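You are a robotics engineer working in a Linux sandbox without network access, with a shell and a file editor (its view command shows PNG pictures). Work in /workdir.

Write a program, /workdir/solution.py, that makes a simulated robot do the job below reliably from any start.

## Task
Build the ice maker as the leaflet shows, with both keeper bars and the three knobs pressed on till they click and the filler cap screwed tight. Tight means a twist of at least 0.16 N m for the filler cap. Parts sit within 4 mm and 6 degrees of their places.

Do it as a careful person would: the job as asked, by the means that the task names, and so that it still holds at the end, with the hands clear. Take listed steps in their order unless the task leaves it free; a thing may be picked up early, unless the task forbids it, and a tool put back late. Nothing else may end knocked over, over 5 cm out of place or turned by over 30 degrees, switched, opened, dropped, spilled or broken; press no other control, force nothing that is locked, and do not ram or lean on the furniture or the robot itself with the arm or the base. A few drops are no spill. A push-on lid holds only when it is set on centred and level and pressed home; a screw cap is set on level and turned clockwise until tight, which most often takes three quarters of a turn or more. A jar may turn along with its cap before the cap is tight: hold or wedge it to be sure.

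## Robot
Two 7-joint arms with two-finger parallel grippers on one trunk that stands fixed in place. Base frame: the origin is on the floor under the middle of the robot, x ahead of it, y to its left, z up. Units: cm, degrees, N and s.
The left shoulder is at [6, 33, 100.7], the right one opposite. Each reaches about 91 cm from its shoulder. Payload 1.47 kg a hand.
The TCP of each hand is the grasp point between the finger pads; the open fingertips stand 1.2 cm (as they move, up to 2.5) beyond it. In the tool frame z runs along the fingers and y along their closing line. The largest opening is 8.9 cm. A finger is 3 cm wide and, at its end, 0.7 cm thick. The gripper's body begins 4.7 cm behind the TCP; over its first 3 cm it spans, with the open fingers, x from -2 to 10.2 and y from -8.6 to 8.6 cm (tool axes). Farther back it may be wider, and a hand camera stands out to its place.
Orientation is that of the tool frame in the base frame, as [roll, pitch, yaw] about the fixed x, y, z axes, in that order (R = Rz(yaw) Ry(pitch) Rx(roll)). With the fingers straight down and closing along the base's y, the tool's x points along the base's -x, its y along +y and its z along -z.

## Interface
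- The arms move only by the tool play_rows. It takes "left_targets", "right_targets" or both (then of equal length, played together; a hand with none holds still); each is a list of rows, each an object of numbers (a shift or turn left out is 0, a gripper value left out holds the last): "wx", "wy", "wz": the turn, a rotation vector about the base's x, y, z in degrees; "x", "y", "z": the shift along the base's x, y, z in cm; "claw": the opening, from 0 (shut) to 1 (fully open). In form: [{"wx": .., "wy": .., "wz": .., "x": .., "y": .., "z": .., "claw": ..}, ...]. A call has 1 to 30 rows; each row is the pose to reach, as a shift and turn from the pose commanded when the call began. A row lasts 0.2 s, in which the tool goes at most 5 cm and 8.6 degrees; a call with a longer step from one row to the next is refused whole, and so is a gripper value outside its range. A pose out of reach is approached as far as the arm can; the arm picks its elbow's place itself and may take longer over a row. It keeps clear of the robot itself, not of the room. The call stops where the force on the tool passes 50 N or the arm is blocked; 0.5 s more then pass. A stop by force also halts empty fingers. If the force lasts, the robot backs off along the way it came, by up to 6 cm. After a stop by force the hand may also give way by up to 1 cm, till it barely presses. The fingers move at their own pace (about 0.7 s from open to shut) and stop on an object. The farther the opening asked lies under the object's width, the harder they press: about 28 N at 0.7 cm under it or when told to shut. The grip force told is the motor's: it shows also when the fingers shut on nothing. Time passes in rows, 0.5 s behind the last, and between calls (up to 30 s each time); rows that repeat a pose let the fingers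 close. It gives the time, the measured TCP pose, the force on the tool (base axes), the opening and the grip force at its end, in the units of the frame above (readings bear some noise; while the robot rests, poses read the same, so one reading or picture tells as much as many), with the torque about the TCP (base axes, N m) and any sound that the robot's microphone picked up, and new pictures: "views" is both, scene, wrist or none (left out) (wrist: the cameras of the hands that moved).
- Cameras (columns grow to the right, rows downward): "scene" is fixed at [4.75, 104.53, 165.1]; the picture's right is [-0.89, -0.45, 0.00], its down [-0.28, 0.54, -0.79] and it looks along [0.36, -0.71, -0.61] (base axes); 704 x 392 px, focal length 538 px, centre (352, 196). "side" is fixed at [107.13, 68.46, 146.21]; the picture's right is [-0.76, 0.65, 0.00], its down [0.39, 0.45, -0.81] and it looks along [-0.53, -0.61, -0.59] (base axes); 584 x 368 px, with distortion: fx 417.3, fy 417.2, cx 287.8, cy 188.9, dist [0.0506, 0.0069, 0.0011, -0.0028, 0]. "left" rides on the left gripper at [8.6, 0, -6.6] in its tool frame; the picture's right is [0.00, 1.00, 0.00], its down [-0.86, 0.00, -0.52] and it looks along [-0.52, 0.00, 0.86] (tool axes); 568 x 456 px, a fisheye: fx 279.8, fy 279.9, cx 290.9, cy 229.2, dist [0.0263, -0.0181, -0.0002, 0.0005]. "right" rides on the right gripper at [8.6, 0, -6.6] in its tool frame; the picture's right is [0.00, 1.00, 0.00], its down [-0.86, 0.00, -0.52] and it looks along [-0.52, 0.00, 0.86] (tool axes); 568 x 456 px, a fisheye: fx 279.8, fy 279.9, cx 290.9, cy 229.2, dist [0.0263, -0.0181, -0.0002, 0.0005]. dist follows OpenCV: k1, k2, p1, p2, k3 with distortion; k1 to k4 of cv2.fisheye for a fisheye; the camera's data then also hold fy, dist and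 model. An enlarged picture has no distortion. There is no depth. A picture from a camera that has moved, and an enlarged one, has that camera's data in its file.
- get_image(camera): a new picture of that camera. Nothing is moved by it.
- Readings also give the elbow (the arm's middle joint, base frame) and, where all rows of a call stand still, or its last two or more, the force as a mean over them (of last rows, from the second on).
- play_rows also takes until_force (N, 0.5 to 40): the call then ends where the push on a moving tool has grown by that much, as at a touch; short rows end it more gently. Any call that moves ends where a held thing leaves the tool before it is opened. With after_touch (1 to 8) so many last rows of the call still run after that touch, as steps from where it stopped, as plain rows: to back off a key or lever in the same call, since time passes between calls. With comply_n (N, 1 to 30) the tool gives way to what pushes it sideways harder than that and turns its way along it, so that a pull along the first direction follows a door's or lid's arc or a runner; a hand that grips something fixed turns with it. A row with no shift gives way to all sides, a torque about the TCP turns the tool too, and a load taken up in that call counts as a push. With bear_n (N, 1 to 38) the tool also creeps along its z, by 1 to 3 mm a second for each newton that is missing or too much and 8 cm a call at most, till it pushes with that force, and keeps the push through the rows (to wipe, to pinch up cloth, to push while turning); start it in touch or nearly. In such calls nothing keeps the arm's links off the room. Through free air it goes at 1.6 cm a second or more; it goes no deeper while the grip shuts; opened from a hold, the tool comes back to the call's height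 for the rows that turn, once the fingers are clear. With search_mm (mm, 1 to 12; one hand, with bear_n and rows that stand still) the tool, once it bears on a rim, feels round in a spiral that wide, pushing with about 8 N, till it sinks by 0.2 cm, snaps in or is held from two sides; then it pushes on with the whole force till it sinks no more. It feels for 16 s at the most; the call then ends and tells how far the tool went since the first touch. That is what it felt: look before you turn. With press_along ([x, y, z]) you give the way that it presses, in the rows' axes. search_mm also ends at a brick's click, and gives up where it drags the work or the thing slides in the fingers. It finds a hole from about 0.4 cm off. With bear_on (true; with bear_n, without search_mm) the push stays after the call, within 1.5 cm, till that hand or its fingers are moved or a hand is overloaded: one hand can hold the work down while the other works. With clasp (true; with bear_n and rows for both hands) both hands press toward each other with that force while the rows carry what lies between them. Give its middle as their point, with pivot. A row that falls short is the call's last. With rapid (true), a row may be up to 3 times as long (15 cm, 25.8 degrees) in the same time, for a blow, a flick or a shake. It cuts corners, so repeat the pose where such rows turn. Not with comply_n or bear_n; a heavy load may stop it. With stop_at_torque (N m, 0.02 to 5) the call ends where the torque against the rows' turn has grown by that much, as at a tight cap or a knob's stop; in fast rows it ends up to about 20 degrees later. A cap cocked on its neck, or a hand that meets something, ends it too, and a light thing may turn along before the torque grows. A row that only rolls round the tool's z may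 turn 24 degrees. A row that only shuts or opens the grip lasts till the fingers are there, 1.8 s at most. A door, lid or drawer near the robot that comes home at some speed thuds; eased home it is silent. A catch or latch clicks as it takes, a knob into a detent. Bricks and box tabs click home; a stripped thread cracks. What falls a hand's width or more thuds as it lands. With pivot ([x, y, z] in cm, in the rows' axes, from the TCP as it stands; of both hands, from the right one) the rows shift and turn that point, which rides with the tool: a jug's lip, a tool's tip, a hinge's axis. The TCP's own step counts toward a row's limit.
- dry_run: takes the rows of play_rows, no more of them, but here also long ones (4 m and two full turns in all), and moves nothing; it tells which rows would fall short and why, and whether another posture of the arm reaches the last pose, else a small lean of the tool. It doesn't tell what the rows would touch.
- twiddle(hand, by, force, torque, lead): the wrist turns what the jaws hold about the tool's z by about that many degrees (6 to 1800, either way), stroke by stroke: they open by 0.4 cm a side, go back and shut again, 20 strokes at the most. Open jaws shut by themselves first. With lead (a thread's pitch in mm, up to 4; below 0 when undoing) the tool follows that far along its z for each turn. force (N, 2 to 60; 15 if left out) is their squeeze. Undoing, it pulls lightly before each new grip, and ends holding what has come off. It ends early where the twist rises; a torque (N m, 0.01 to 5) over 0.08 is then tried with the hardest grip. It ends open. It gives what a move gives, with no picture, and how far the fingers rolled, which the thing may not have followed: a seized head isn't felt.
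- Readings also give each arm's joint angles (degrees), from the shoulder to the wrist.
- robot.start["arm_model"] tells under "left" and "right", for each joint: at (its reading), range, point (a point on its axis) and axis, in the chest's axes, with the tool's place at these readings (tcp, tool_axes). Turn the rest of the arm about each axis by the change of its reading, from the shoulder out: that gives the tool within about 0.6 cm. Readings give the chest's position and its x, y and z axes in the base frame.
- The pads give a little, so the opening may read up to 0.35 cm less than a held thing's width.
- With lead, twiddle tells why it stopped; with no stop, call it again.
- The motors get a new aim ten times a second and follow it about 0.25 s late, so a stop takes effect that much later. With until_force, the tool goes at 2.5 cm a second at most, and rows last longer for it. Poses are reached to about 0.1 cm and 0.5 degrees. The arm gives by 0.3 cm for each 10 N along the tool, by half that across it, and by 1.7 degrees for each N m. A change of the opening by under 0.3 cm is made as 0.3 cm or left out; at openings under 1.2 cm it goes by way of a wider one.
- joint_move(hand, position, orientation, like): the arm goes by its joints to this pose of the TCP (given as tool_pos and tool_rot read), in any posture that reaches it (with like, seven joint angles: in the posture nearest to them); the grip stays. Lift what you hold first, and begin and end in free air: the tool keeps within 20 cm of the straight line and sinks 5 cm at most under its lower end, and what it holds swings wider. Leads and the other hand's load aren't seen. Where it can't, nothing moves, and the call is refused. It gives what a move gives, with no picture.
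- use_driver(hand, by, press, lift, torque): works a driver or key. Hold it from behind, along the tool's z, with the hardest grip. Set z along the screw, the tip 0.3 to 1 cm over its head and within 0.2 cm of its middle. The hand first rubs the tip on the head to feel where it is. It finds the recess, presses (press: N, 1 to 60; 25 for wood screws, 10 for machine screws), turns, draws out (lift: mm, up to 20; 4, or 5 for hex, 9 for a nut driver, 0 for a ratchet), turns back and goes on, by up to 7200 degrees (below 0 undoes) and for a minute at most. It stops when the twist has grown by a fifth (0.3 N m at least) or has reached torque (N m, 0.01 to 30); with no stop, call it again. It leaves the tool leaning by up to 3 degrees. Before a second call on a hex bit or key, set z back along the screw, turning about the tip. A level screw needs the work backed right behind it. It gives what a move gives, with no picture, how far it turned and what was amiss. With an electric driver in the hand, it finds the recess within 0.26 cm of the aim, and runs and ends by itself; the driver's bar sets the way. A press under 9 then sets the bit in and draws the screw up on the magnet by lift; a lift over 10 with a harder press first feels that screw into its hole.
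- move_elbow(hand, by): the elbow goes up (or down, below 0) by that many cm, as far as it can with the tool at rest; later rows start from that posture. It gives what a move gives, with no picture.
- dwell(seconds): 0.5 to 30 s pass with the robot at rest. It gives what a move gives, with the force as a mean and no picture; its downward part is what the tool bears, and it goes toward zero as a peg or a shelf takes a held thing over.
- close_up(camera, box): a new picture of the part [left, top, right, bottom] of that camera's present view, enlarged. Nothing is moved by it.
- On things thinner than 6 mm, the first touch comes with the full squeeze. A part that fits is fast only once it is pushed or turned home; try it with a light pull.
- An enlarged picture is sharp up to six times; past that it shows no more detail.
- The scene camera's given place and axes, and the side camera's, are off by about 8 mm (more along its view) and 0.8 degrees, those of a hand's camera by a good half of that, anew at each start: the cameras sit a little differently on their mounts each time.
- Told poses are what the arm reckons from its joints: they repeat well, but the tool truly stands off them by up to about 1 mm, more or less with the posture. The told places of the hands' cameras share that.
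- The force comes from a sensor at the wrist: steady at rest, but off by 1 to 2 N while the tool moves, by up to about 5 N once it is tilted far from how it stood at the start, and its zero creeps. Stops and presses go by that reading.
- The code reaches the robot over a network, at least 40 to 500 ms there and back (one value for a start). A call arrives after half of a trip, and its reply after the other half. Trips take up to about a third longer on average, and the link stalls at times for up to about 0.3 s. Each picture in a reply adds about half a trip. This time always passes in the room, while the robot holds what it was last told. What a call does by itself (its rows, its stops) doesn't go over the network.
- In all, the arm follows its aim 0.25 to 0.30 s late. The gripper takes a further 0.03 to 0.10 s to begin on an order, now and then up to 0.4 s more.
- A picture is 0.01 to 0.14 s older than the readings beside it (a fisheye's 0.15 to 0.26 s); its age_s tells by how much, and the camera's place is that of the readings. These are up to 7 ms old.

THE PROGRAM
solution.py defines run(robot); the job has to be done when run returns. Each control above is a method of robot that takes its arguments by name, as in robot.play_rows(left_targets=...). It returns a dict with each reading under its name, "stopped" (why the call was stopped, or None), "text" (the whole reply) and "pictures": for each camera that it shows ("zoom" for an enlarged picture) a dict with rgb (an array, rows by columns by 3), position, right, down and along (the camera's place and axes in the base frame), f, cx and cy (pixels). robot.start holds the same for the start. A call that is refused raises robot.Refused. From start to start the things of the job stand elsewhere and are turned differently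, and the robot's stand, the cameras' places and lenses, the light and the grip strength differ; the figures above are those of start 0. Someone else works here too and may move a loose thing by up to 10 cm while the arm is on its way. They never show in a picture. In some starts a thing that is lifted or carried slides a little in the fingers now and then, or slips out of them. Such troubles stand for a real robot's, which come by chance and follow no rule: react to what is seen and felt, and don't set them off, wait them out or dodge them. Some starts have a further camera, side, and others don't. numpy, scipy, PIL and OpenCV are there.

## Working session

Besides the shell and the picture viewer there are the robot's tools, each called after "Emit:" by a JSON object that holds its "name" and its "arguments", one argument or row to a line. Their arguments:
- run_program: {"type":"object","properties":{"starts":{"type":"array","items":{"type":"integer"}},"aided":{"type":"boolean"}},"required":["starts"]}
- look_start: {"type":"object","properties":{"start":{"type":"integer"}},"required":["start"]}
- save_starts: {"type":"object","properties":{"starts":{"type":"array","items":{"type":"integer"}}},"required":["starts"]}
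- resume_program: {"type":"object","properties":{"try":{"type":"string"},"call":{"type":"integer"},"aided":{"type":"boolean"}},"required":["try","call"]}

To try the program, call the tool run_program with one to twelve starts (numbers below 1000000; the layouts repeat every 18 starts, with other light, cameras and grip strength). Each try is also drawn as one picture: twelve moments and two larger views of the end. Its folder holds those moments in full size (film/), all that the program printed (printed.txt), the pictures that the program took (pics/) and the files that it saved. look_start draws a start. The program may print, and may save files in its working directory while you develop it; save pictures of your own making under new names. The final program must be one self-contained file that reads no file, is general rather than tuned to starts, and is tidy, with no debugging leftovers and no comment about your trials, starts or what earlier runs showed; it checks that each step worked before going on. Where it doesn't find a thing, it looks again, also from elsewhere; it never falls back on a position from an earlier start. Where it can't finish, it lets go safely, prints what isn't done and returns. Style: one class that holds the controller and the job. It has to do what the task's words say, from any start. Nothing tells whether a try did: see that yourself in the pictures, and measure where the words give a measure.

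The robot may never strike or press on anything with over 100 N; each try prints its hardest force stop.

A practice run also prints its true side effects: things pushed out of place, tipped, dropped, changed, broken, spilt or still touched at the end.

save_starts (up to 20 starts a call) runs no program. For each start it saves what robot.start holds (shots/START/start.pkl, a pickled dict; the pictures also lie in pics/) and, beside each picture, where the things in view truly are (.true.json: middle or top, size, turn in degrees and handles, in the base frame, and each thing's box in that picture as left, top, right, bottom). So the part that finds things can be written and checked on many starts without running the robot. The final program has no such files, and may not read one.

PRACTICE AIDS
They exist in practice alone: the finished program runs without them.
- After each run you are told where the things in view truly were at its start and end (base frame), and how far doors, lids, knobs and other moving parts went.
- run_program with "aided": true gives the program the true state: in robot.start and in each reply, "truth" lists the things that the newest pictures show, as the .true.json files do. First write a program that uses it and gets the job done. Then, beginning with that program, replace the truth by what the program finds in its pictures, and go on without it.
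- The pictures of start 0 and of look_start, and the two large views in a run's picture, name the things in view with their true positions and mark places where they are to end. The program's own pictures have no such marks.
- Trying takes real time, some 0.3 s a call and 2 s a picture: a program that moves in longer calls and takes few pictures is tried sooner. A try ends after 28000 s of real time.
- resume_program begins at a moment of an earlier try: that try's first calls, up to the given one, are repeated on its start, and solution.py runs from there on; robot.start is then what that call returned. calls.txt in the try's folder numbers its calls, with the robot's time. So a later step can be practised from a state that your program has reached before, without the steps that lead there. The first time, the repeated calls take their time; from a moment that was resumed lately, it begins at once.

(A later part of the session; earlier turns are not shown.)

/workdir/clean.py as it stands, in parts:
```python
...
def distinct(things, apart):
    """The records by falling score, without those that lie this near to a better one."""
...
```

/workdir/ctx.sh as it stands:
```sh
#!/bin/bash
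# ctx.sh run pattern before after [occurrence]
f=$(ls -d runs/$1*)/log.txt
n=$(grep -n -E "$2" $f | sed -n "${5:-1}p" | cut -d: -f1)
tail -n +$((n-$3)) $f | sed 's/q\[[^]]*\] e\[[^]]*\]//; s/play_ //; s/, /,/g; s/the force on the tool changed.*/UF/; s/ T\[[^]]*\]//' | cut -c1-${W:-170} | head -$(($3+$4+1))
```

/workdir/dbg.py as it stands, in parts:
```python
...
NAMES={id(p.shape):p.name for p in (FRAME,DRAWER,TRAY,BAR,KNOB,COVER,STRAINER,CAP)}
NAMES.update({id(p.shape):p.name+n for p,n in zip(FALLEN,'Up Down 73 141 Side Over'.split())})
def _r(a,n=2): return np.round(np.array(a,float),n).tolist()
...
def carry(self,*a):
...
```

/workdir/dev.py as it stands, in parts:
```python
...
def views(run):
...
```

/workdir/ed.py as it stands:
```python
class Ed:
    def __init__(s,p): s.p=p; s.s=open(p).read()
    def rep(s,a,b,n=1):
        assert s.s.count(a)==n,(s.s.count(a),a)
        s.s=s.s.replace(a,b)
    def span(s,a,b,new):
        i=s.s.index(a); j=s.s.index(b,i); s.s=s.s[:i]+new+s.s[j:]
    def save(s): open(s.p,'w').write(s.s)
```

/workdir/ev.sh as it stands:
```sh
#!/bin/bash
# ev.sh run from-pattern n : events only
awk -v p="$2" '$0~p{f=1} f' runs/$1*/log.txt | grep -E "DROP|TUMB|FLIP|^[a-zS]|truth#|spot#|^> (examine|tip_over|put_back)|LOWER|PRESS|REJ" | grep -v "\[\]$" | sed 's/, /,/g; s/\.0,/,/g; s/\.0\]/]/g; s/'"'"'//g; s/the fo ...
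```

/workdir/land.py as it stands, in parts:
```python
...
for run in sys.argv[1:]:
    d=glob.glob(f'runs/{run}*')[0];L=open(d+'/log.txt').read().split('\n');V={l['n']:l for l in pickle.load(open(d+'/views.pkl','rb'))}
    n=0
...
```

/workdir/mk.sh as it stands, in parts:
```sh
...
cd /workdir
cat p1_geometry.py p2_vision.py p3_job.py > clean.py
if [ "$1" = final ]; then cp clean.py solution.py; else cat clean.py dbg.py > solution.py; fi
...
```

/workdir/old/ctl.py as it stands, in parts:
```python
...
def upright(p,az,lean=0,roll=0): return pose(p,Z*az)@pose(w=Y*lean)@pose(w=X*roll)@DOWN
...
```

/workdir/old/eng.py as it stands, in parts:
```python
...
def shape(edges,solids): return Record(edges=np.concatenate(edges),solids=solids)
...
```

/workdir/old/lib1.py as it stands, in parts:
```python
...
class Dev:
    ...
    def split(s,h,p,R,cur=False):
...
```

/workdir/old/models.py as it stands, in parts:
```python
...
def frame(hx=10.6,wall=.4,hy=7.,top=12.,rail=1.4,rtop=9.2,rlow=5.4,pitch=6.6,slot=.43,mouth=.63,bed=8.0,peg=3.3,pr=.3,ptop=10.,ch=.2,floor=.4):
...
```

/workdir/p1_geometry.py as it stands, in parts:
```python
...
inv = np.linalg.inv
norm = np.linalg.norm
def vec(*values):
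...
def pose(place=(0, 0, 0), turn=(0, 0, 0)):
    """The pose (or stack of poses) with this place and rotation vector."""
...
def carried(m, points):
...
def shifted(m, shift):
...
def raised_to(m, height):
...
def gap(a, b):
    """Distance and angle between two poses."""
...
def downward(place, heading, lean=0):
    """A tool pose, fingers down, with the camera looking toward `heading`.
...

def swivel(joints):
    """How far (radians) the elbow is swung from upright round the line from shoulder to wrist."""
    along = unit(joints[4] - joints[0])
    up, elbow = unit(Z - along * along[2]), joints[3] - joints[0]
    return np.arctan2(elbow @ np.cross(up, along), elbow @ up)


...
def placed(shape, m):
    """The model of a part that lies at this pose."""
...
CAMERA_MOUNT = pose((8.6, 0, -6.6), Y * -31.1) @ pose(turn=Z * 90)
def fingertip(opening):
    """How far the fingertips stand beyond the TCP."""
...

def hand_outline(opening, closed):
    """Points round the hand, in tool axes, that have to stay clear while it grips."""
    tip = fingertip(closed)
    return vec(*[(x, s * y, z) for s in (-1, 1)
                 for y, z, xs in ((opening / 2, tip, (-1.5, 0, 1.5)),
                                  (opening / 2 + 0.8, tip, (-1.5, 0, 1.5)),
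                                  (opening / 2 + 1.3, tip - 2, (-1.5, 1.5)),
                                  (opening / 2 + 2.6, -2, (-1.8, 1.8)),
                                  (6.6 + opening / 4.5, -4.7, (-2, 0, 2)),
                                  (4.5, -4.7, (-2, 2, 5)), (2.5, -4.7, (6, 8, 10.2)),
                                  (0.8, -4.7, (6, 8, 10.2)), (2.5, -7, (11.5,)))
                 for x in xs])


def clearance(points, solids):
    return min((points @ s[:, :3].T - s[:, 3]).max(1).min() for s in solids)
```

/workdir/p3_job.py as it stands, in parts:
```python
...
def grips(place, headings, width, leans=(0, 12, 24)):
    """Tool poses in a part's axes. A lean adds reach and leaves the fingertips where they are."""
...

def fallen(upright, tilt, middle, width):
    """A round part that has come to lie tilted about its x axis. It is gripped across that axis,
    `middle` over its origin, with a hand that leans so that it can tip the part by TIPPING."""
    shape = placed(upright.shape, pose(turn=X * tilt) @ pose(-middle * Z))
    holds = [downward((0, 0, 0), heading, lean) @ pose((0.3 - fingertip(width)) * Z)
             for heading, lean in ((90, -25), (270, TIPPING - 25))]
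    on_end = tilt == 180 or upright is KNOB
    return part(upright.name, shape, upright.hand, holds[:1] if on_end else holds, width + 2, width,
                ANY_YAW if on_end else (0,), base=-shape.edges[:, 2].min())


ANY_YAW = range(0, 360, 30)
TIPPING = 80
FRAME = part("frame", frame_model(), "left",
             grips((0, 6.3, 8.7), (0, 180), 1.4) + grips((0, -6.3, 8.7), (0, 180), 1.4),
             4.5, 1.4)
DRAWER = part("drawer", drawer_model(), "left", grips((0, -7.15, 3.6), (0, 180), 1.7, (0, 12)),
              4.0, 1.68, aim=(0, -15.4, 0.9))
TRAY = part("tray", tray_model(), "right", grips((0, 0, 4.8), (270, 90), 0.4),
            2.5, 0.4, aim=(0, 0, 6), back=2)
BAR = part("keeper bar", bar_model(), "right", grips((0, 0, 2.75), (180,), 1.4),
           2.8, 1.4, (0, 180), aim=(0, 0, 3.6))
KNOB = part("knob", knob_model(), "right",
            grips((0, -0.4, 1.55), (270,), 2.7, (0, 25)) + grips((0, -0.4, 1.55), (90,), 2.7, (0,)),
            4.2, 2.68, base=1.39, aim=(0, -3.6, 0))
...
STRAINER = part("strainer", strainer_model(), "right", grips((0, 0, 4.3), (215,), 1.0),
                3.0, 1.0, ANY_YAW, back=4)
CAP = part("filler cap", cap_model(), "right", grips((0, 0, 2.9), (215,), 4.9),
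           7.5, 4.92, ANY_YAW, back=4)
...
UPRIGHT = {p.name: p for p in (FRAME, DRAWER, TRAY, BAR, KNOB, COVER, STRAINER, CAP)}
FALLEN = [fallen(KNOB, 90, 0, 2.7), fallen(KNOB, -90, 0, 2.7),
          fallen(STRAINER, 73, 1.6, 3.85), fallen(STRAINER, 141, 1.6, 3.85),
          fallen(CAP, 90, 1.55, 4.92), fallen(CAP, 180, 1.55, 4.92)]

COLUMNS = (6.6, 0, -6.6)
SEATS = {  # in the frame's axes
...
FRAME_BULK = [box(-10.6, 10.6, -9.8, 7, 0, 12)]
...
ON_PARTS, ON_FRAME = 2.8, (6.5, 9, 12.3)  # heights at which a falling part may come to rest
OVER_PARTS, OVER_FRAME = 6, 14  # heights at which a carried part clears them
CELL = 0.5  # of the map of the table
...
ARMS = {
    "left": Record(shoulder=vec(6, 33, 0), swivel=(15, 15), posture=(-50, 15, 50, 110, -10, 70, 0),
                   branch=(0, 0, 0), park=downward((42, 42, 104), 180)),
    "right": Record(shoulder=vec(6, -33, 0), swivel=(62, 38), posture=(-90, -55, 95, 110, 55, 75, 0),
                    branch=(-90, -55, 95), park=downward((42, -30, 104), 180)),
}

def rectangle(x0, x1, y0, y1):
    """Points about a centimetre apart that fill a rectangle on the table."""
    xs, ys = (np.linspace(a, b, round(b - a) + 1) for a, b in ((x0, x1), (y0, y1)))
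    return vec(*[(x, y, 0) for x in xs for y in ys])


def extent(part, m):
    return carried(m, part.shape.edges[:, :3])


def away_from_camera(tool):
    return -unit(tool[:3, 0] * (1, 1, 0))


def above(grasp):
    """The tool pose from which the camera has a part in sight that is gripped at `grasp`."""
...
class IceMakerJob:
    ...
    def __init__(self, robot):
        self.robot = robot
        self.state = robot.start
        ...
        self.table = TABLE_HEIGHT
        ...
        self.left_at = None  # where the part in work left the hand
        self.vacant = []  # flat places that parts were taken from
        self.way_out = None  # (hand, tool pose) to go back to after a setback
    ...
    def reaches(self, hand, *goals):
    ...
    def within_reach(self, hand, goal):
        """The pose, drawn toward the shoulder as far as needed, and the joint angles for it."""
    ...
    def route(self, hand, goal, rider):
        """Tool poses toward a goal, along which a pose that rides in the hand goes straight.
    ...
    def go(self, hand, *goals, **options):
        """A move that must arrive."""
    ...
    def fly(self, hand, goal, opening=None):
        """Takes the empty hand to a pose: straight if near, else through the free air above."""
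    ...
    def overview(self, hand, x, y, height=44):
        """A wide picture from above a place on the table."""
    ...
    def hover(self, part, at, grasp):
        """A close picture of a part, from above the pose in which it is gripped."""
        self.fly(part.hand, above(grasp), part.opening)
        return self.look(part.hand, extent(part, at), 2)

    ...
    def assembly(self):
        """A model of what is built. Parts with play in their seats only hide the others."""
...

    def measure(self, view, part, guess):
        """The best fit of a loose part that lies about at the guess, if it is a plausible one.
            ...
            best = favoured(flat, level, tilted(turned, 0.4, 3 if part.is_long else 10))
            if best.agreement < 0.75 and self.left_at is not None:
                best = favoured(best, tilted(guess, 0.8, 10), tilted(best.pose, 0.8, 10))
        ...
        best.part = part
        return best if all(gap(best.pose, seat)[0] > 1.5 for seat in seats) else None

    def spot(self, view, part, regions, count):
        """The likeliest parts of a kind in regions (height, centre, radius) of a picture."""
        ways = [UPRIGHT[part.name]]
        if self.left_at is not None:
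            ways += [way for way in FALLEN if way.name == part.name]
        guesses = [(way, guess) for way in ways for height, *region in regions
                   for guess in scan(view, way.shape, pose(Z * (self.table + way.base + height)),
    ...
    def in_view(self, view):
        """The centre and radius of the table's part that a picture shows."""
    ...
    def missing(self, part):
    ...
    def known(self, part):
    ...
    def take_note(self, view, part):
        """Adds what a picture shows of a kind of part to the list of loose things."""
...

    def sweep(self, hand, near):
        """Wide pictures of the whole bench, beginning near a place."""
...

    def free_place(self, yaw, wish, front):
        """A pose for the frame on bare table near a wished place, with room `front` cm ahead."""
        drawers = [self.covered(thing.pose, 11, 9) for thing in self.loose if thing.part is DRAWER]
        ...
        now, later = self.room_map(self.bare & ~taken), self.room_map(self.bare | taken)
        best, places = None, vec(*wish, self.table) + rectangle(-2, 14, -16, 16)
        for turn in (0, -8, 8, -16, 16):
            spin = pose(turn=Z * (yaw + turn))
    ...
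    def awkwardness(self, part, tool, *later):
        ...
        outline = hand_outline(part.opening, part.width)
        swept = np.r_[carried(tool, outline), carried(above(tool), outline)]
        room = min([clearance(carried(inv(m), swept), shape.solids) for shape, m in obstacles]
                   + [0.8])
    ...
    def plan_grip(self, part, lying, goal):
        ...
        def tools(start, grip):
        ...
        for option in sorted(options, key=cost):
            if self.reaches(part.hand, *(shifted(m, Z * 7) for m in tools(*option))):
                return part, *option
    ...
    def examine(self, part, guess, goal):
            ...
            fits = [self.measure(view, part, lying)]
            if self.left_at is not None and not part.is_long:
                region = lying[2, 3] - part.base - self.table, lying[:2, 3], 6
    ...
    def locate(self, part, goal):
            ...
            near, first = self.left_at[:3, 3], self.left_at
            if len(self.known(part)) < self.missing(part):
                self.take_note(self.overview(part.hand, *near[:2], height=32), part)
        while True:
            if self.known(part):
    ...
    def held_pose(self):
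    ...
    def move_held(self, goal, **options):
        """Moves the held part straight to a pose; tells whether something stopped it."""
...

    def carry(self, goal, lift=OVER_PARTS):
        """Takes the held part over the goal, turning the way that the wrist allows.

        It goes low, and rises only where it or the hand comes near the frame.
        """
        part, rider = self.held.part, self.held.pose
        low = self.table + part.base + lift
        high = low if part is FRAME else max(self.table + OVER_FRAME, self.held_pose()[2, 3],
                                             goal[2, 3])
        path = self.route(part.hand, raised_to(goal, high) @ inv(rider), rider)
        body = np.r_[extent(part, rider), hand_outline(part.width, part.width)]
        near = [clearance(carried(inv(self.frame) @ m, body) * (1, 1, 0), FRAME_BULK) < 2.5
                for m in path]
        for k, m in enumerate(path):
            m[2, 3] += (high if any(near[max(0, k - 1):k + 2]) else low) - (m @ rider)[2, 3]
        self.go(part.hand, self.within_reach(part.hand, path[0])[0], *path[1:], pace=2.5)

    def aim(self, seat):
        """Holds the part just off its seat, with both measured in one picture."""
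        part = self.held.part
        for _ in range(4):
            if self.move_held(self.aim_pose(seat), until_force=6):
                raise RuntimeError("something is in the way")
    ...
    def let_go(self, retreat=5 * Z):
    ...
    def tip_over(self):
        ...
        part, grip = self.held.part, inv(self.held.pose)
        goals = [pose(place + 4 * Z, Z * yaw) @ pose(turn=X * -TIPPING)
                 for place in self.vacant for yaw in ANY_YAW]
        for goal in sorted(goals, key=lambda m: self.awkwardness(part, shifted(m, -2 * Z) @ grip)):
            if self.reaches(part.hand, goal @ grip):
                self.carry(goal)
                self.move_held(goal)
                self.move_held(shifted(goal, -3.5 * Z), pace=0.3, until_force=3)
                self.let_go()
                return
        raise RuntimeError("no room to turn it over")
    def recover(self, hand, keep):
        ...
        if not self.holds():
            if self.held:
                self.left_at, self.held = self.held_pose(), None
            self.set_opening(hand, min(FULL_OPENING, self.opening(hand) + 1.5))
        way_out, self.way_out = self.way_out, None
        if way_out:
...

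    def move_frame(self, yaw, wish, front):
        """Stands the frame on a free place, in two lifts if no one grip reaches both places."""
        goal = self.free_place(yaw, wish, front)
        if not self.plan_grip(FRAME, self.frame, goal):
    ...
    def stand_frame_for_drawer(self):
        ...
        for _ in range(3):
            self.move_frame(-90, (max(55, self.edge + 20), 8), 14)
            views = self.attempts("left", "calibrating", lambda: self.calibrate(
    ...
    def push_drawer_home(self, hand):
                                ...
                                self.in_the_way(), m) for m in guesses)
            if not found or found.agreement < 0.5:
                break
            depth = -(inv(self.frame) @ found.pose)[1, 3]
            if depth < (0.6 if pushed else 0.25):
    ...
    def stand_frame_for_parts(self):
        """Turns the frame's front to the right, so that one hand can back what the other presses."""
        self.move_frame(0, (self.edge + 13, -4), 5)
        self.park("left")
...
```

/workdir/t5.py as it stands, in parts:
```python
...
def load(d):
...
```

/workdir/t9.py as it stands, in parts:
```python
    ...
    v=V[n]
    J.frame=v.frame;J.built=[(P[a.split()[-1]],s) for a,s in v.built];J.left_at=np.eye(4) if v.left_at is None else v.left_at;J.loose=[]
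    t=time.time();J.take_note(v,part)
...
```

View /tmp/s.png

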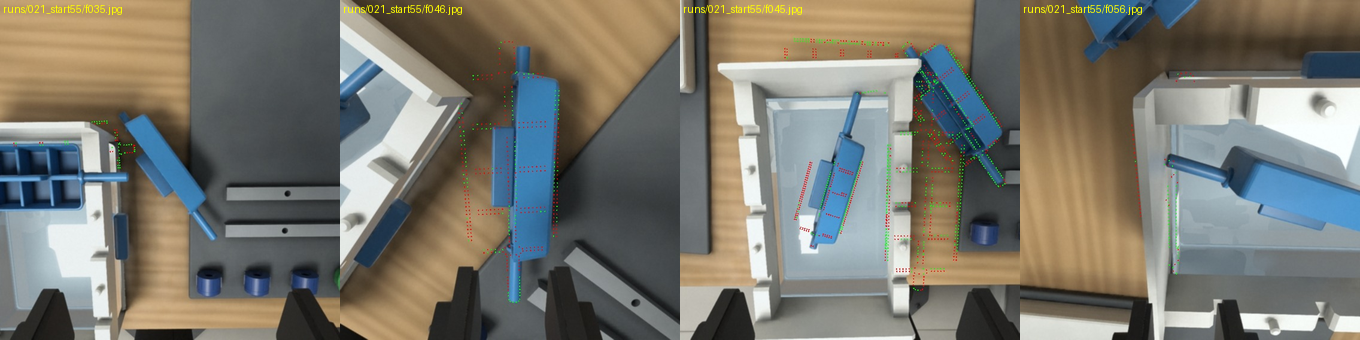

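```bash
cd /workdir && ./ctx.sh 021_start57 "^knob: the arm fell" 11 0 | cut -c1-230; grep -m2 -B1 "^knob: the arm fell" runs/021_start57/log.txt | cut -c1-420 | head -1; echo; ./ev.sh 021_start58 "^filler cap: tumb" 34 cap; echo;  ./ev.sh 021_start56 "^filler cap: tumb" 14 cap
```

```text
> examine knob [65.5,-31.8,75.9,0] [53.8,-7.4,82.4,0]
   c287 r [60.68,-31.67,98.11] [179.7,-20.0,0.0] F[0.9,-0.4,-0.1] w8.88  t514  
   c288 joint r [61.45,-31.84,98.07] [-179.8,24.9,0.3] F[0.3,-0.6,0.0] w8.88  t516  
   c289 r [63.42,-31.72,84.81] [179.8,25.1,-0.4] F[0.4,-0.5,-0.4] w4.68  t518  
    truth#47 [('knob',[65.6,-31.6,75.9],-82.0,180)]
    fit#47 knobUp at [65.57,-31.75,75.96] [-0.0,-0.0,90.0] moved [0.04,0.02,0.02] [0.0,0.0,-0.0] a0.99 n90 t1.00 k1.0 s1.28
    fit#47 knob at [65.63,-31.76,76.24] [-0.0,0.0,-97.7] moved [0.09,0.01,0.0] [0.0,0.0,-7.7] a0.82 n100 t1.00 k0.81 s1.12
    fit#47 knobUp at [65.57,-31.75,75.96] [0.0,-0.0,0.0] moved [0.04,0.02,0.02] [0.0,-0.0,0.0] a0.99 n90 t1.00 k1.0 s1.28
    fit#47 knobDown at [65.7,-31.77,76.32] [-0.0,0.0,0.0] moved [0.17,0.0,0.36] [-0.0,0.0,0.0] a0.83 n106 t1.00 kNone s1.05
  spot#47 [('knobUp',[65.6,-31.8,76.0],0,1.28)]
   c291 r [66.7,-31.8,83.3] [179.9,24.9,0.0] F[0.6,-0.5,-0.2] w4.68  t521  ['right hand out of reach,approached as far as the arm can: row 2 (row 2: the arm is stretched;
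knob: the arm fell short
   c291 play_ r [66.7, -31.8, 83.3] [179.9, 24.9, 0.0] F[0.6, -0.5, -0.2] T[0.06, 0.08, 0.0] w4.68 q[-171, -78, 121, 18, 53, 116, -8] e[-32, 103] t521  ['right hand out of reach, approached as far as the arm can: row 2 (row 2: the arm is stretched; short by 2.0 cm and 0.0 degrees)']

filler cap: tumbled
    truth#127 [(cap,[50,-10.8,76.3],-24,180)]
  spot#127 [(filler capOver,[49.9,-10.9,76.3],0,1.1)]
> examine filler cap [49.9,-10.9,76.3,0] [64.6,7.6,94.7,-1]
    truth#128 [(cap,[50,-10.8,76.3],-24,180)]
  spot#128 [(filler capOver,[49.9,-10.8,76.3],0,1.12)]
> tip_over
    truth#129 [(cap,[52.5,-8.9,77.3],-59,90)]
  spot#129 [(filler capSide,[52.5,-8.9,77.3],121,1.07)]
> examine filler cap [52.5,-8.9,77.3,121] [64.6,7.6,94.7,-1]
    truth#130 [(cap,[52.5,-8.9,77.3],-59,90)]
  spot#130 [(filler capSide,[52.5,-8.9,77.3],121,1.14)]
  FLIPPING
> tip_over
    truth#131 [(cap,[52.6,-8.8,76.3],159,180)]
  spot#131 [(filler capOver,[52.6,-8.8,76.3],0,1.01)]
> examine filler cap [52.6,-8.8,76.3,0] [64.6,7.6,94.7,-1]
    truth#132 [(cap,[52.6,-8.8,76.3],159,180)]
  spot#132 [(filler capOver,[52.6,-8.8,76.3],0,1.11)]
> tip_over
    truth#133 [(cap,[52.1,-8.2,77.3],120,90)]
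  spot#133 [(filler capSide,[52.1,-8.2,77.4],120,1.12)]
> examine filler cap [52.1,-8.2,77.4,120] [64.6,7.6,94.7,-1]
    truth#134 [(cap,[52.1,-8.2,77.3],120,90)]
  spot#134 [(filler capSide,[52.1,-8.3,77.3],121,1.15)]
filler cap: the fingers met something
    truth#136 [(cap,[52.1,-8.2,77.3],120,90)]
  spot#136 [(filler capSide,[52.1,-8.2,77.3],120,1.08)]
> examine filler cap [52.1,-8.2,77.3,120] [64.7,8.2,94.7,0]
    truth#137 [(cap,[52.1,-8.2,77.3],120,90)]
  spot#137 [(filler capSide,[52.1,-8.3,77.3],121,1.15)]
> tip_over
    truth#138 [(cap,[52.6,-8.8,76.3],40,0)]
  spot#138 [(filler cap,[52.6,-8.8,74.8],0,1.21)]

filler cap: tumbled
    truth#101 [(cap,[71.6,-15.9,76.3],59,180)]
  spot#101 [(filler capOver,[71.4,-16,76],0,1.15)]
> examine filler cap [71.4,-16,76,0] [58.6,4.3,94.7,3]
    truth#102 [(cap,[71.6,-15.9,76.3],59,180)]
  spot#102 [(filler capOver,[71.6,-15.9,76.3],0,1.13)]
filler cap: the arm fell short
    truth#104 [(cap,[71.6,-15.9,76.3],59,180)]
  spot#104 [(filler capOver,[71.6,-15.9,76.3],0,1.09)]
> examine filler cap [71.6,-15.9,76.3,0] [58.7,4.4,94.7,3]
    truth#105 [(cap,[71.6,-15.9,76.3],59,180)]
  spot#105 [(filler capOver,[71.6,-15.9,76.3],0,1.09)]
> tip_over
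    truth#106 [(cap,[74,-30.6,77.3],90,90)]
```

```bash
cd /workdir && ./ev.sh 021_start56 "^knob: tumb" 12 knob; echo; ./ev.sh 021_start55 "^strainer: the held" 16 strainer; echo; ./ev.sh 021_start58 "^knob: the held" 14 knob
```

```text
knob: tumbled
    truth#52 [(knob,[58.4,-22.9,75.9],-99,180)]
  spot#52 [(knobUp,[58.5,-22.9,75.9],0,1.16),(knob,[51.3,-22.1,76.2],-90,1.15),(knob,[51.3,-16.6,76.2],-89,1.15)]
> examine knob [58.5,-22.9,75.9,0] [63.8,-6.1,82.3,0]
    truth#53 [(knob,[58.4,-22.9,75.9],-99,180)]
  spot#53 [(knobUp,[58.4,-22.9,75.9],0,1.25)]
> tip_over
    truth#54 [(knob,[74.2,-30.9,76.2],-90,90)]
  spot#54 [(knob,[74.2,-30.9,76.2],90,1.22)]
> examine knob [74.2,-30.9,76.2,90] [63.8,-6.1,82.3,0]
    truth#55 [(knob,[74.2,-30.9,76.2],-90,90)]
  spot#55 [(knob,[74.1,-30.9,76.2],89,1.15)]

strainer: the held thing left the tool (emulated)
  spot#102 [(strainer73,[34.4,-12.7,76.7],-31,1.15)]
> examine strainer [34.4,-12.7,76.7,-31] [43.1,14.1,93.7,2]
    truth#103 [(strainer,[34.4,-12.6,76.6],-25,80)]
  spot#103 [(strainer73,[34.4,-12.7,76.5],-29,1.21)]
  FLIPPING
> tip_over
    truth#104 [(strainer,[46.8,-17.9,76.2],-78,140),(bar,[42.2,-17.8,75.4],-90,0)]
  spot#104 [(strainer141,[46.7,-18,76.2],-60,1.06)]
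> examine strainer [46.7,-18,76.2,-60] [43.1,14.1,93.7,2]
    truth#105 [(strainer,[46.8,-17.9,76.2],-78,140),(bar,[42.2,-17.8,75.4],-90,0)]
  spot#105 [(strainer141,[46.6,-18,76.4],-61,1.15)]
> tip_over
    truth#106 [(strainer,[44.8,-19,76.3],138,0),(bar,[42.2,-17.8,75.4],-90,0)]
  spot#106 [(strainer,[44.8,-19,74.8],0,1.27)]
> examine strainer [44.8,-19,74.8,0] [43.1,14.1,93.7,2]

knob: the held thing left the tool (emulated)
    truth#91 [(knob,[56.8,-1.4,75.1],50,180)]
  spot#91 [(knob,[46.2,-11.8,76.2],-90,1.18),(knob,[47.1,-16.7,77.8],-88,1.13),(knobUp,[56.7,-1.4,75.1],0,1.11)]
> examine knob [56.7,-1.4,75.1,0] [71,-2.4,82.3,0]
    truth#92 [(knob,[56.8,-1.4,75.1],50,180)]
    truth#93 [(knob,[56.8,-1.4,75.1],50,180)]
  spot#93 [(knobUp,[56.8,-1.4,75.9],0,1.23),(knob,[46.1,-17.5,76.2],-89,1.17),(knob,[46.2,-11.8,76.2],-90,1.17)]
> examine knob [56.8,-1.4,75.9,0] [71,-2.4,82.3,0]
    truth#94 [(knob,[56.8,-1.4,75.1],50,180)]
> examine knob [46.2,-11.8,76.2,-90] [71,-2.4,82.3,0]
    truth#95 [(knob,[46.2,-11.8,76.2],-90,90),(knob,[46.2,-17.4,76.2],-89,90)]
  spot#95 [(knob,[46.2,-11.7,76.2],-90,1.29)]
    truth#96 [(knob,[71,-2.3,82.3],0,90)]
  PRESS False
```

```bash
cd /workdir && cat > raw.py <<'E'
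# raw.py out cols scale run:n[:boost] ...
import sys,pickle,glob,cv2,numpy as np
out,cols,sc=sys.argv[1],int(sys.argv[2]),float(sys.argv[3]);ims=[];C={}
for a in sys.argv[4:]:
    r,n,*b=a.split(':')
    if r not in C: C[r]={l['n']:l for l in pickle.load(open(glob.glob(f'runs/{r}*')[0]+'/views.pkl','rb'))}
    im=cv2.imdecode(C[r][int(n)]['pic']['rgb'],1)[...,::-1].copy()
    if b: im=(np.clip(im/160.,0,1)**.6*255).astype(np.uint8)
    s=int(568*sc);k=s/max(im.shape[:2]);im=cv2.resize(im,None,fx=k,fy=k,interpolation=cv2.INTER_AREA);t=np.zeros((s,s,3),np.uint8);t[:im.shape[0],:im.shape[1]]=im[:s,:s]
    cv2.putText(t,a[4:],(3,12),0,.4,(0,255,255));ims.append(t)
while len(ims)%cols: ims.append(ims[0]*0)
cv2.imwrite(out,np.vstack([np.hstack(ims[i:i+cols]) for i in range(0,len(ims),cols)]))
E
python raw.py /tmp/s.png 4 0.6 021_start56:54 021_start56:55:b 021_start58:92:b 021_start58:94:b; grep -E "fit#55 " runs/021_start56/log.txt | cut -c1-150; grep -B2 -E "truth#55 " runs/021_start56/log.txt | cut -c1-100;  grep -B2 -A3 -E "truth#92 " runs/021_start58/log.txt | cut -c1-150
```

```text
    fit#55 knob at [74.14, -30.92, 76.19] [-0.0, -0.0, 89.3] moved [-0.08, -0.07, 0.0] [-0.0, -0.0, -0.7] a0.95 n87 t1.00 kNone s1.15
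    fit#55 knob at [74.14, -30.92, 76.19] [-0.0, -0.0, 89.3] moved [0.17, 0.43, 0.0] [-0.0, -0.0, 89.3] a0.95 n87 t1.00 kNone s1.15
    fit#55 knobUp at [74.01, -30.9, 76.06] [0.0, -0.0, -0.0] moved [0.03, -0.05, 0.17] [0.0, -0.0, -0.0] a0.76 n71 t1.00 k0.75 s1.04
    fit#55 knobDown at [73.99, -30.87, 75.88] [2.4, -12.2, 0.0] moved [0.01, -0.02, -0.02] [2.4, -12.2, 0.0] a0.78 n105 t1.00 kNone s1.01
   c329 joint r [71.59, -30.86, 97.99] [179.8, 0.0, -0.1] F[0.4, 0.5, 0.0] T[-0.08, 0.04, 0.0] w8.88
   c330 play_ r [71.64, -30.84, 84.72] [-179.7, 0.0, -0.1] F[0.2, 0.4, -0.2] T[-0.07, 0.02, -0.01] w
    truth#55 [('knob', [74.2, -30.9, 76.2], -90.0, 90)]
   c437 joint r [55.74, -3.17, 98.02] [-179.9, 24.9, 60.1] F[-0.4, -0.8, 0.1] T[0.1, -0.05, 0.0] w8.87 q[-126, -60, 120, 36, 32, 117, -42] e[-14, 112]
   c438 play_ r [55.65, -3.21, 83.99] [179.7, 25.1, 59.9] F[-0.5, -1.0, 0.1] T[0.12, -0.07, 0.0] w4.72 q[-115, -63, 122, 62, 32, 95, -44] e[-10, 111] 
    truth#92 [('knob', [56.8, -1.4, 75.1], 50.0, 180)]
  spot#92 []
   c440 play_ r [55.65, -3.09, 98.0] [179.6, 25.0, 59.9] F[-0.2, -0.4, -0.3] T[0.03, -0.01, -0.01] w4.72 q[-125, -59, 121, 37, 31, 116, -42] e[-14, 11
   c441 joint r [50.91, -1.37, 98.0] [-179.7, -20.0, -0.1] F[-0.5, -0.4, 0.2] T[0.05, -0.07, 0.03] w4.72 q[-63, -40, 88, 113, 38, 53, 11] e[-13, 123] 
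```

View /tmp/s.png

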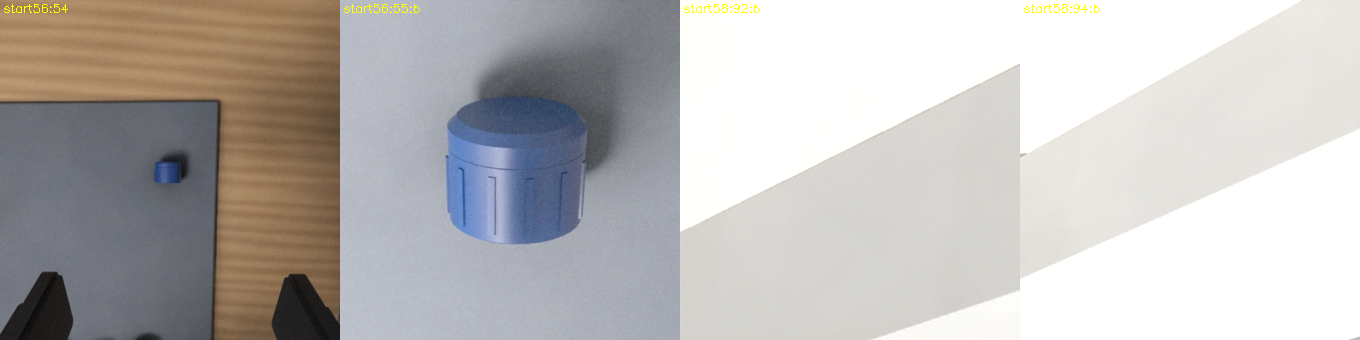

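```bash
cd /workdir && cp p3_job.py old/p3_021.py && python - <<'E'
from ed import Ed
e=Ed('p1_geometry.py')
e.span('def hand_outline(opening, closed):','def clearance','''def hand_outline(opening, closed):
    """Points over the hand's leading faces, in tool axes, that must stay clear while it grips."""
    half, tip, body = opening / 2, fingertip(closed), 6.6 + opening / 4.5
    side = np.r_[rectangle(-1.5, 1.5, half, half + 0.8, tip),
                 rectangle(-1.5, 1.5, half + 1.3, half + 1.3, tip - 2),
                 rectangle(-1.8, 1.8, half + 2.6, half + 2.6, -2)]
    return np.r_[side, side * (1, -1, 1), rectangle(-2, 2, -body, body, -4.7),
                 rectangle(3, 5, -4.5, 4.5, -4.7), rectangle(6, 10.2, -2.5, 2.5, -4.7),
                 rectangle(11.5, 11.5, -2.5, 2.5, -7)]


''')
e.rep('''def swivel(joints):''','''def rectangle(x0, x1, y0, y1, z=0):
    """Points about a centimetre apart that fill a level rectangle."""
    xs, ys = (np.linspace(a, b, round(b - a) + 1) for a, b in ((x0, x1), (y0, y1)))
    return vec(*[(x, y, z) for x in xs for y in ys])


def swivel(joints):''')
e.save()
e=Ed('p3_job.py')
e.span('def rectangle(x0','def extent','')
e.span('def fallen(upright','ANY_YAW =','''def fallen(upright, tilt, middle, width, tipping=80, yaw=0):
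    """A part that has come to lie tilted about the x axis, and is righted by `tipping` it back.

    Its origin is the point `middle` at which it is gripped: a round part across that axis, with a
    hand that leans, and a long part, which is first turned by `yaw`, with a hand that rolls.
    """
    lie = pose(turn=X * tilt) @ pose(turn=Z * yaw) @ pose(-vec(*middle))
    on_end = tilt == 180 or upright is KNOB
    if upright.is_long:
        holds = [pose(turn=X * (tilt - 90)) @ downward((0, 0, 0), heading) for heading in (0, 180)]
    else:
        holds = [downward((0, 0, 0), 90, -25), downward((0, 0, 0), 270, tipping - 25)][:2 - on_end]
    way = part(upright.name, placed(upright.shape, lie), upright.hand,
               [hold @ pose((0.3 - fingertip(width)) * Z) for hold in holds], width + 2, width,
               ANY_YAW if on_end else (0,), base=-extent(upright, lie)[:, 2].min())
    way.tipping = tipping
    return way


''')
e.rep("TIPPING = 80\n","")
e.span('def extent(part, m):','def away_from_camera','')
e.rep('def fallen(upright','''def extent(part, m):
    return carried(m, part.shape.edges[:, :3])


def fallen(upright''')
e.span('FALLEN = [','COLUMNS =','''FALLEN = [fallen(KNOB, 90, (0, 0, 0), 2.7), fallen(KNOB, -90, (0, 0, 0), 2.7),
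          fallen(STRAINER, 73, (0, 0, 1.6), 3.85), fallen(STRAINER, 141, (0, 0, 1.6), 3.85),
          fallen(CAP, 90, (0, 0, 1.55), 4.92), fallen(CAP, 180, (0, 0, 1.55), 4.92),
          fallen(TRAY, 81, (1.2, 0, 1.1), 2.15, 35, 90), fallen(TRAY, 81, (-1.2, 0, 1.1), 2.15, 35, -90),
          fallen(BAR, 90, (0, 0, 0.6), 1.15, 52)]

''')
e.rep("2.5, 0.4, aim=(0, 0, 6), back=2)","2.5, 0.4, aim=(0, 0, 6))")
e.rep("OVER_PARTS, OVER_FRAME = 6, 14  # heights at which a carried part clears them","OVER_PARTS = 6  # height at which a carried part clears the others")
e.rep('''        self.vacant = []''','''        self.upset = False  # whether parts may lie on a wrong side or on other things
        self.vacant = []''')
e.rep('''        self.fly(part.hand, above(grasp), part.opening)
''','''        tool = above(grasp)
        if part is not FRAME:
            tool = self.cleared(tool, hand_outline(part.opening, part.opening), Z, 0.5)
        self.fly(part.hand, tool, part.opening)
''')
e.rep('''    def measure(self, view, part, guess):''','''    def cleared(self, tool, body, way, margin):
        """The tool pose, shifted along a way until these points of it are clear of the assembly."""
        solids = FRAME_BULK + self.assembly().solids
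        while clearance(carried(inv(self.frame) @ tool, body), solids) < margin:
            tool = shifted(tool, way)
        return tool

    def measure(self, view, part, guess):''')
e.rep("if best.agreement < 0.75 and self.left_at is not None:","if best.agreement < 0.75 and self.upset:")
e.rep("gap(best.pose, seat)[0] > 1.5 for seat in seats","gap(best.pose, seat)[0] > 2.5 for seat in seats")
e.rep('''        ways = [UPRIGHT[part.name]]
        if self.left_at is not None:
            ways += [way for way in FALLEN if way.name == part.name]
''','''        ways = [UPRIGHT[part.name]] + [way for way in FALLEN if self.upset and way.name == part.name]
''')
e.span('''        if self.left_at is not None:
            regions.append''','    def sweep','''        if self.upset:
            regions.append((ON_PARTS, *self.in_view(view)))
        if self.upset and part is not KNOB and part is not DRAWER:
            regions += [(height, self.frame[:2, 3], 13) for height in ON_FRAME]
        count = self.missing(part) + self.upset
        things = distinct(self.known(part) + self.spot(view, part, regions, count), part.apart)
        self.loose = [thing for thing in self.loose if thing.part.name != part.name] + things[:count]

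''')
e.rep('''            if self.left_at is not None and not part.is_long:''','''            if self.upset and not part.is_long:''')
e.rep('''            if len(self.known(part)) < self.missing(part):
                self.take_note(self.overview(part.hand, *near[:2], height=32), part)
''','''            if all(gap(thing.pose, first)[0] > 2 for thing in self.known(part)):
                self.take_note(self.overview(part.hand, *near[:2], height=32), part)
''')
e.rep('''            if self.held:
                self.left_at, self.held = self.held_pose(), None
''','''            if self.held:
                self.left_at, self.held = self.held_pose(), None
            self.upset |= self.left_at is not None
''')
e.rep('''        swept = np.r_[carried(tool, outline), carried(above(tool), outline)]
''','''        sight = np.linspace((above(tool) @ CAMERA_MOUNT)[:3, 3], tool[:3, 3], 20)[:-4]
        swept = np.r_[carried(tool, outline), carried(above(tool), outline), sight]
''')
e.rep('''            if self.reaches(part.hand, *(shifted(m, Z * 7) for m in tools(*option))):''','''            places = tools(*option)
            if self.reaches(part.hand, places[0], *(shifted(m, Z * 7) for m in places)):''')
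e.span('    def carry(self, goal','    def aim(self, seat)','''    def carry(self, goal, lift=OVER_PARTS):
        """Takes the held part over the goal. It goes low and is turned before it reaches the
        frame, so that it takes little harm if it slips."""
        def at_lift(tool):
            return shifted(tool, Z * (self.table + part.base + lift - (tool @ rider)[2, 3]))

        def clear(tool, way):
            return tool if part is FRAME else self.cleared(tool, body, way, 1.5)

        part, rider = self.held.part, self.held.pose
        body = np.r_[extent(part, rider), hand_outline(part.width, part.width)]
        end = goal @ inv(rider)
        end = clear(raised_to(end, at_lift(end)[2, 3]), Z)
        side = self.frame[:3, 1] * np.copysign(1, (inv(self.frame) @ self.held_pose())[1, 3])
        gate = clear(at_lift(end), side)
        path = [clear(at_lift(m), Z) for m in self.route(part.hand, gate, rider)]
        path = [raised_to(m, max(other[2, 3] for other in path[max(0, k - 1):k + 2]))
                for k, m in enumerate(path)]
        self.go(part.hand, self.within_reach(part.hand, path[0])[0], *path[1:],
                raised_to(path[-1], end[2, 3]), self.within_reach(part.hand, end)[0], pace=2.5)

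''')
e.rep("pose(turn=X * -TIPPING)","pose(turn=X * -part.tipping)")
e.rep('''            if self.reaches(part.hand, goal @ grip):
                self.carry(goal)
                self.move_held(goal)
                self.move_held(shifted(goal, -3.5 * Z), pace=0.3, until_force=3)
                self.let_go()
''','''            if self.reaches(part.hand, goal @ grip, shifted(goal, 6 * Z) @ grip):
                self.carry(goal)
                self.move_held(goal)
                self.move_held(shifted(goal, -4 * Z), pace=0.3, until_force=3)
                self.let_go(-6 * self.tool(part.hand)[:3, 2])
''')
e.rep("goals = [pose(place + 4 * Z, Z * yaw)","goals = [pose(place + 4.5 * Z, Z * yaw)")
e.rep('''            if not found or found.agreement < 0.5:
                break
            depth''','''            if not found or found.agreement < 0.5 or found.tint < 0.5:
                break
            depth''')
e.rep('''    def free_place(self, yaw, wish, front):
        """A pose for the frame on bare table near a wished place, with room `front` cm ahead."""''','''    def free_place(self, yaw, wish, front, hand="left"):
        """A pose for the frame on bare table near a wished place, with room `front` cm ahead of
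        it and within reach of the hand that is to work there."""''')
e.rep('''rectangle(-2, 14, -16, 16)
''','''rectangle(-2, 14, -16, 20)
        stretch = np.maximum(0, norm((places + 6.6 * X - ARMS[hand].shoulder)[:, :2], axis=1) - 71)
''')
e.rep('''            cost = 20 * np.maximum(0, 1.5 - under) + 3 * np.maximum(0, 1.5 - ahead) \\
''','''            cost = 20 * np.maximum(0, 1.5 - under) + 3 * np.maximum(0, 1.5 - ahead) + 3 * stretch \\
''')
e.rep('''    def move_frame(self, yaw, wish, front):''','''    def move_frame(self, yaw, wish, front, hand):''')
e.rep("goal = self.free_place(yaw, wish, front)","goal = self.free_place(yaw, wish, front, hand)")
e.rep("(max(55, self.edge + 20), 8), 14)",'(max(55, self.edge + 20), 8), 14, "left")')
e.rep("(self.edge + 13, -4), 5)",'(self.edge + 13, -4), 5, "right")')
e.save()
e=Ed('dbg.py')
e.rep("'Up Down 73 141 Side Over'","'Up Down 73 141 Side Over SideA SideB Side'")
e.save()
E
sed -i "s/'Up Down 73 141 Side Over'/'Up Down 73 141 Side Over SideA SideB Side'/; s/J.loose=\[\]/J.loose=[];J.upset=True/" t9.py; ./mk.sh; python t9.py 021_start55 tray 35 45 | cut -c1-600;  python t9.py 021_start58 knob 91 | cut -c1-400; ./ctx.sh 021_start58 "^filler cap: the fingers" 3 0
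```

```text
1716 clean.py
35 50.9 [('traySideA', '[49.89 -1.46 78.11] [  -1.5   -9.9 -142.7] a0.79 n226 t1.00 k0.95 s1.12'), ('tray', '[48.78  8.52 80.62] [  -0.1    0.  -179.7] a0.76 n268 t1.00 kNone s1.03'), ('traySideB', '[45.72  2.39 80.46] [ -0.   -0.2 175.2] a0.65 n168 t0.58 k0.59 s0.84')] [([48.7, 9.9, 82.3], 0.0, 90), ([48.5, -1.7, 77.3], 10.0, 86), ([58.2, -26.8, 76.5], -90.0, 90)]
(np.float64(-143.32765761133564), array([50.047, -1.444, 80.271])) 0.009339094161987305
45 53.5 [('traySideA', '[49.87 -1.5  78.26] [  -2.5  -10.6 -142.7] a0.86 n302 t1.00 k1.0 s1.22'), ('traySideA', '[43.12  9.68 77.97] [ -4.4   4.7 162.6] a0.83 n121 t1.00 k0.79 s1.13'), ('traySideA', '[40.97 16.91 78.5 ] [   0.3   -1.7 -179.3] a1.00 n29 t1.00 kNone s1.01')] [([42.6, 10.5, 78.4], 34.0, 83), ([48.5, -1.7, 77.3], 10.0, 86), ([58.2, -26.8, 76.5], -90.0, 90)]
(np.float64(-143.39549334252362), array([50.05 , -1.463, 80.419])) 0.011081457138061523
91 25.1 [('knob', '[ 46.16 -11.79  76.19] [ -0.    0.  -90.4] a0.90 n105 t0.99 k0.69 s1.18'), ('knobUp', '[56.75 -1.37 75.1 ] [ 0. -0. -0.] a0.92 n64 t0.72 k0.94 s1.11'), ('knob', '[ 46.13 -17.43  76.19] [ -0.    0.  -89.3] a0.84 n73 t0.98 k0.69 s1.10'), ('knob', '[63.02  3.33 76.19] [-0. -0. 87.] a0.74 n53 t0.92 k1.0 s0.99')] [([56.8, -1.4, 75.1], 50.0, 180), ([46.2, -11.8, 76.2], -90.0, 90), ([4
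(np.float64(179.56574620534923), array([ 45.76 , -11.79 ,  77.737])) 0.01236414909362793
  spot#134 [('filler capSide',[52.1,-8.3,77.3],121,1.15)]
   c713 r [54.62,-6.82,83.62] [-179.9,24.5,30.3] F[0.5,-1.5,1.4] w6.88  t1575  
   c714 r [54.53,-6.95,83.27] [180.0,24.2,30.0] F[-0.9,-0.6,1.2] w6.88  t1576 {'until_force': 5} ["stopped in row 1 (right hand): UF
filler cap: the fingers met something
```

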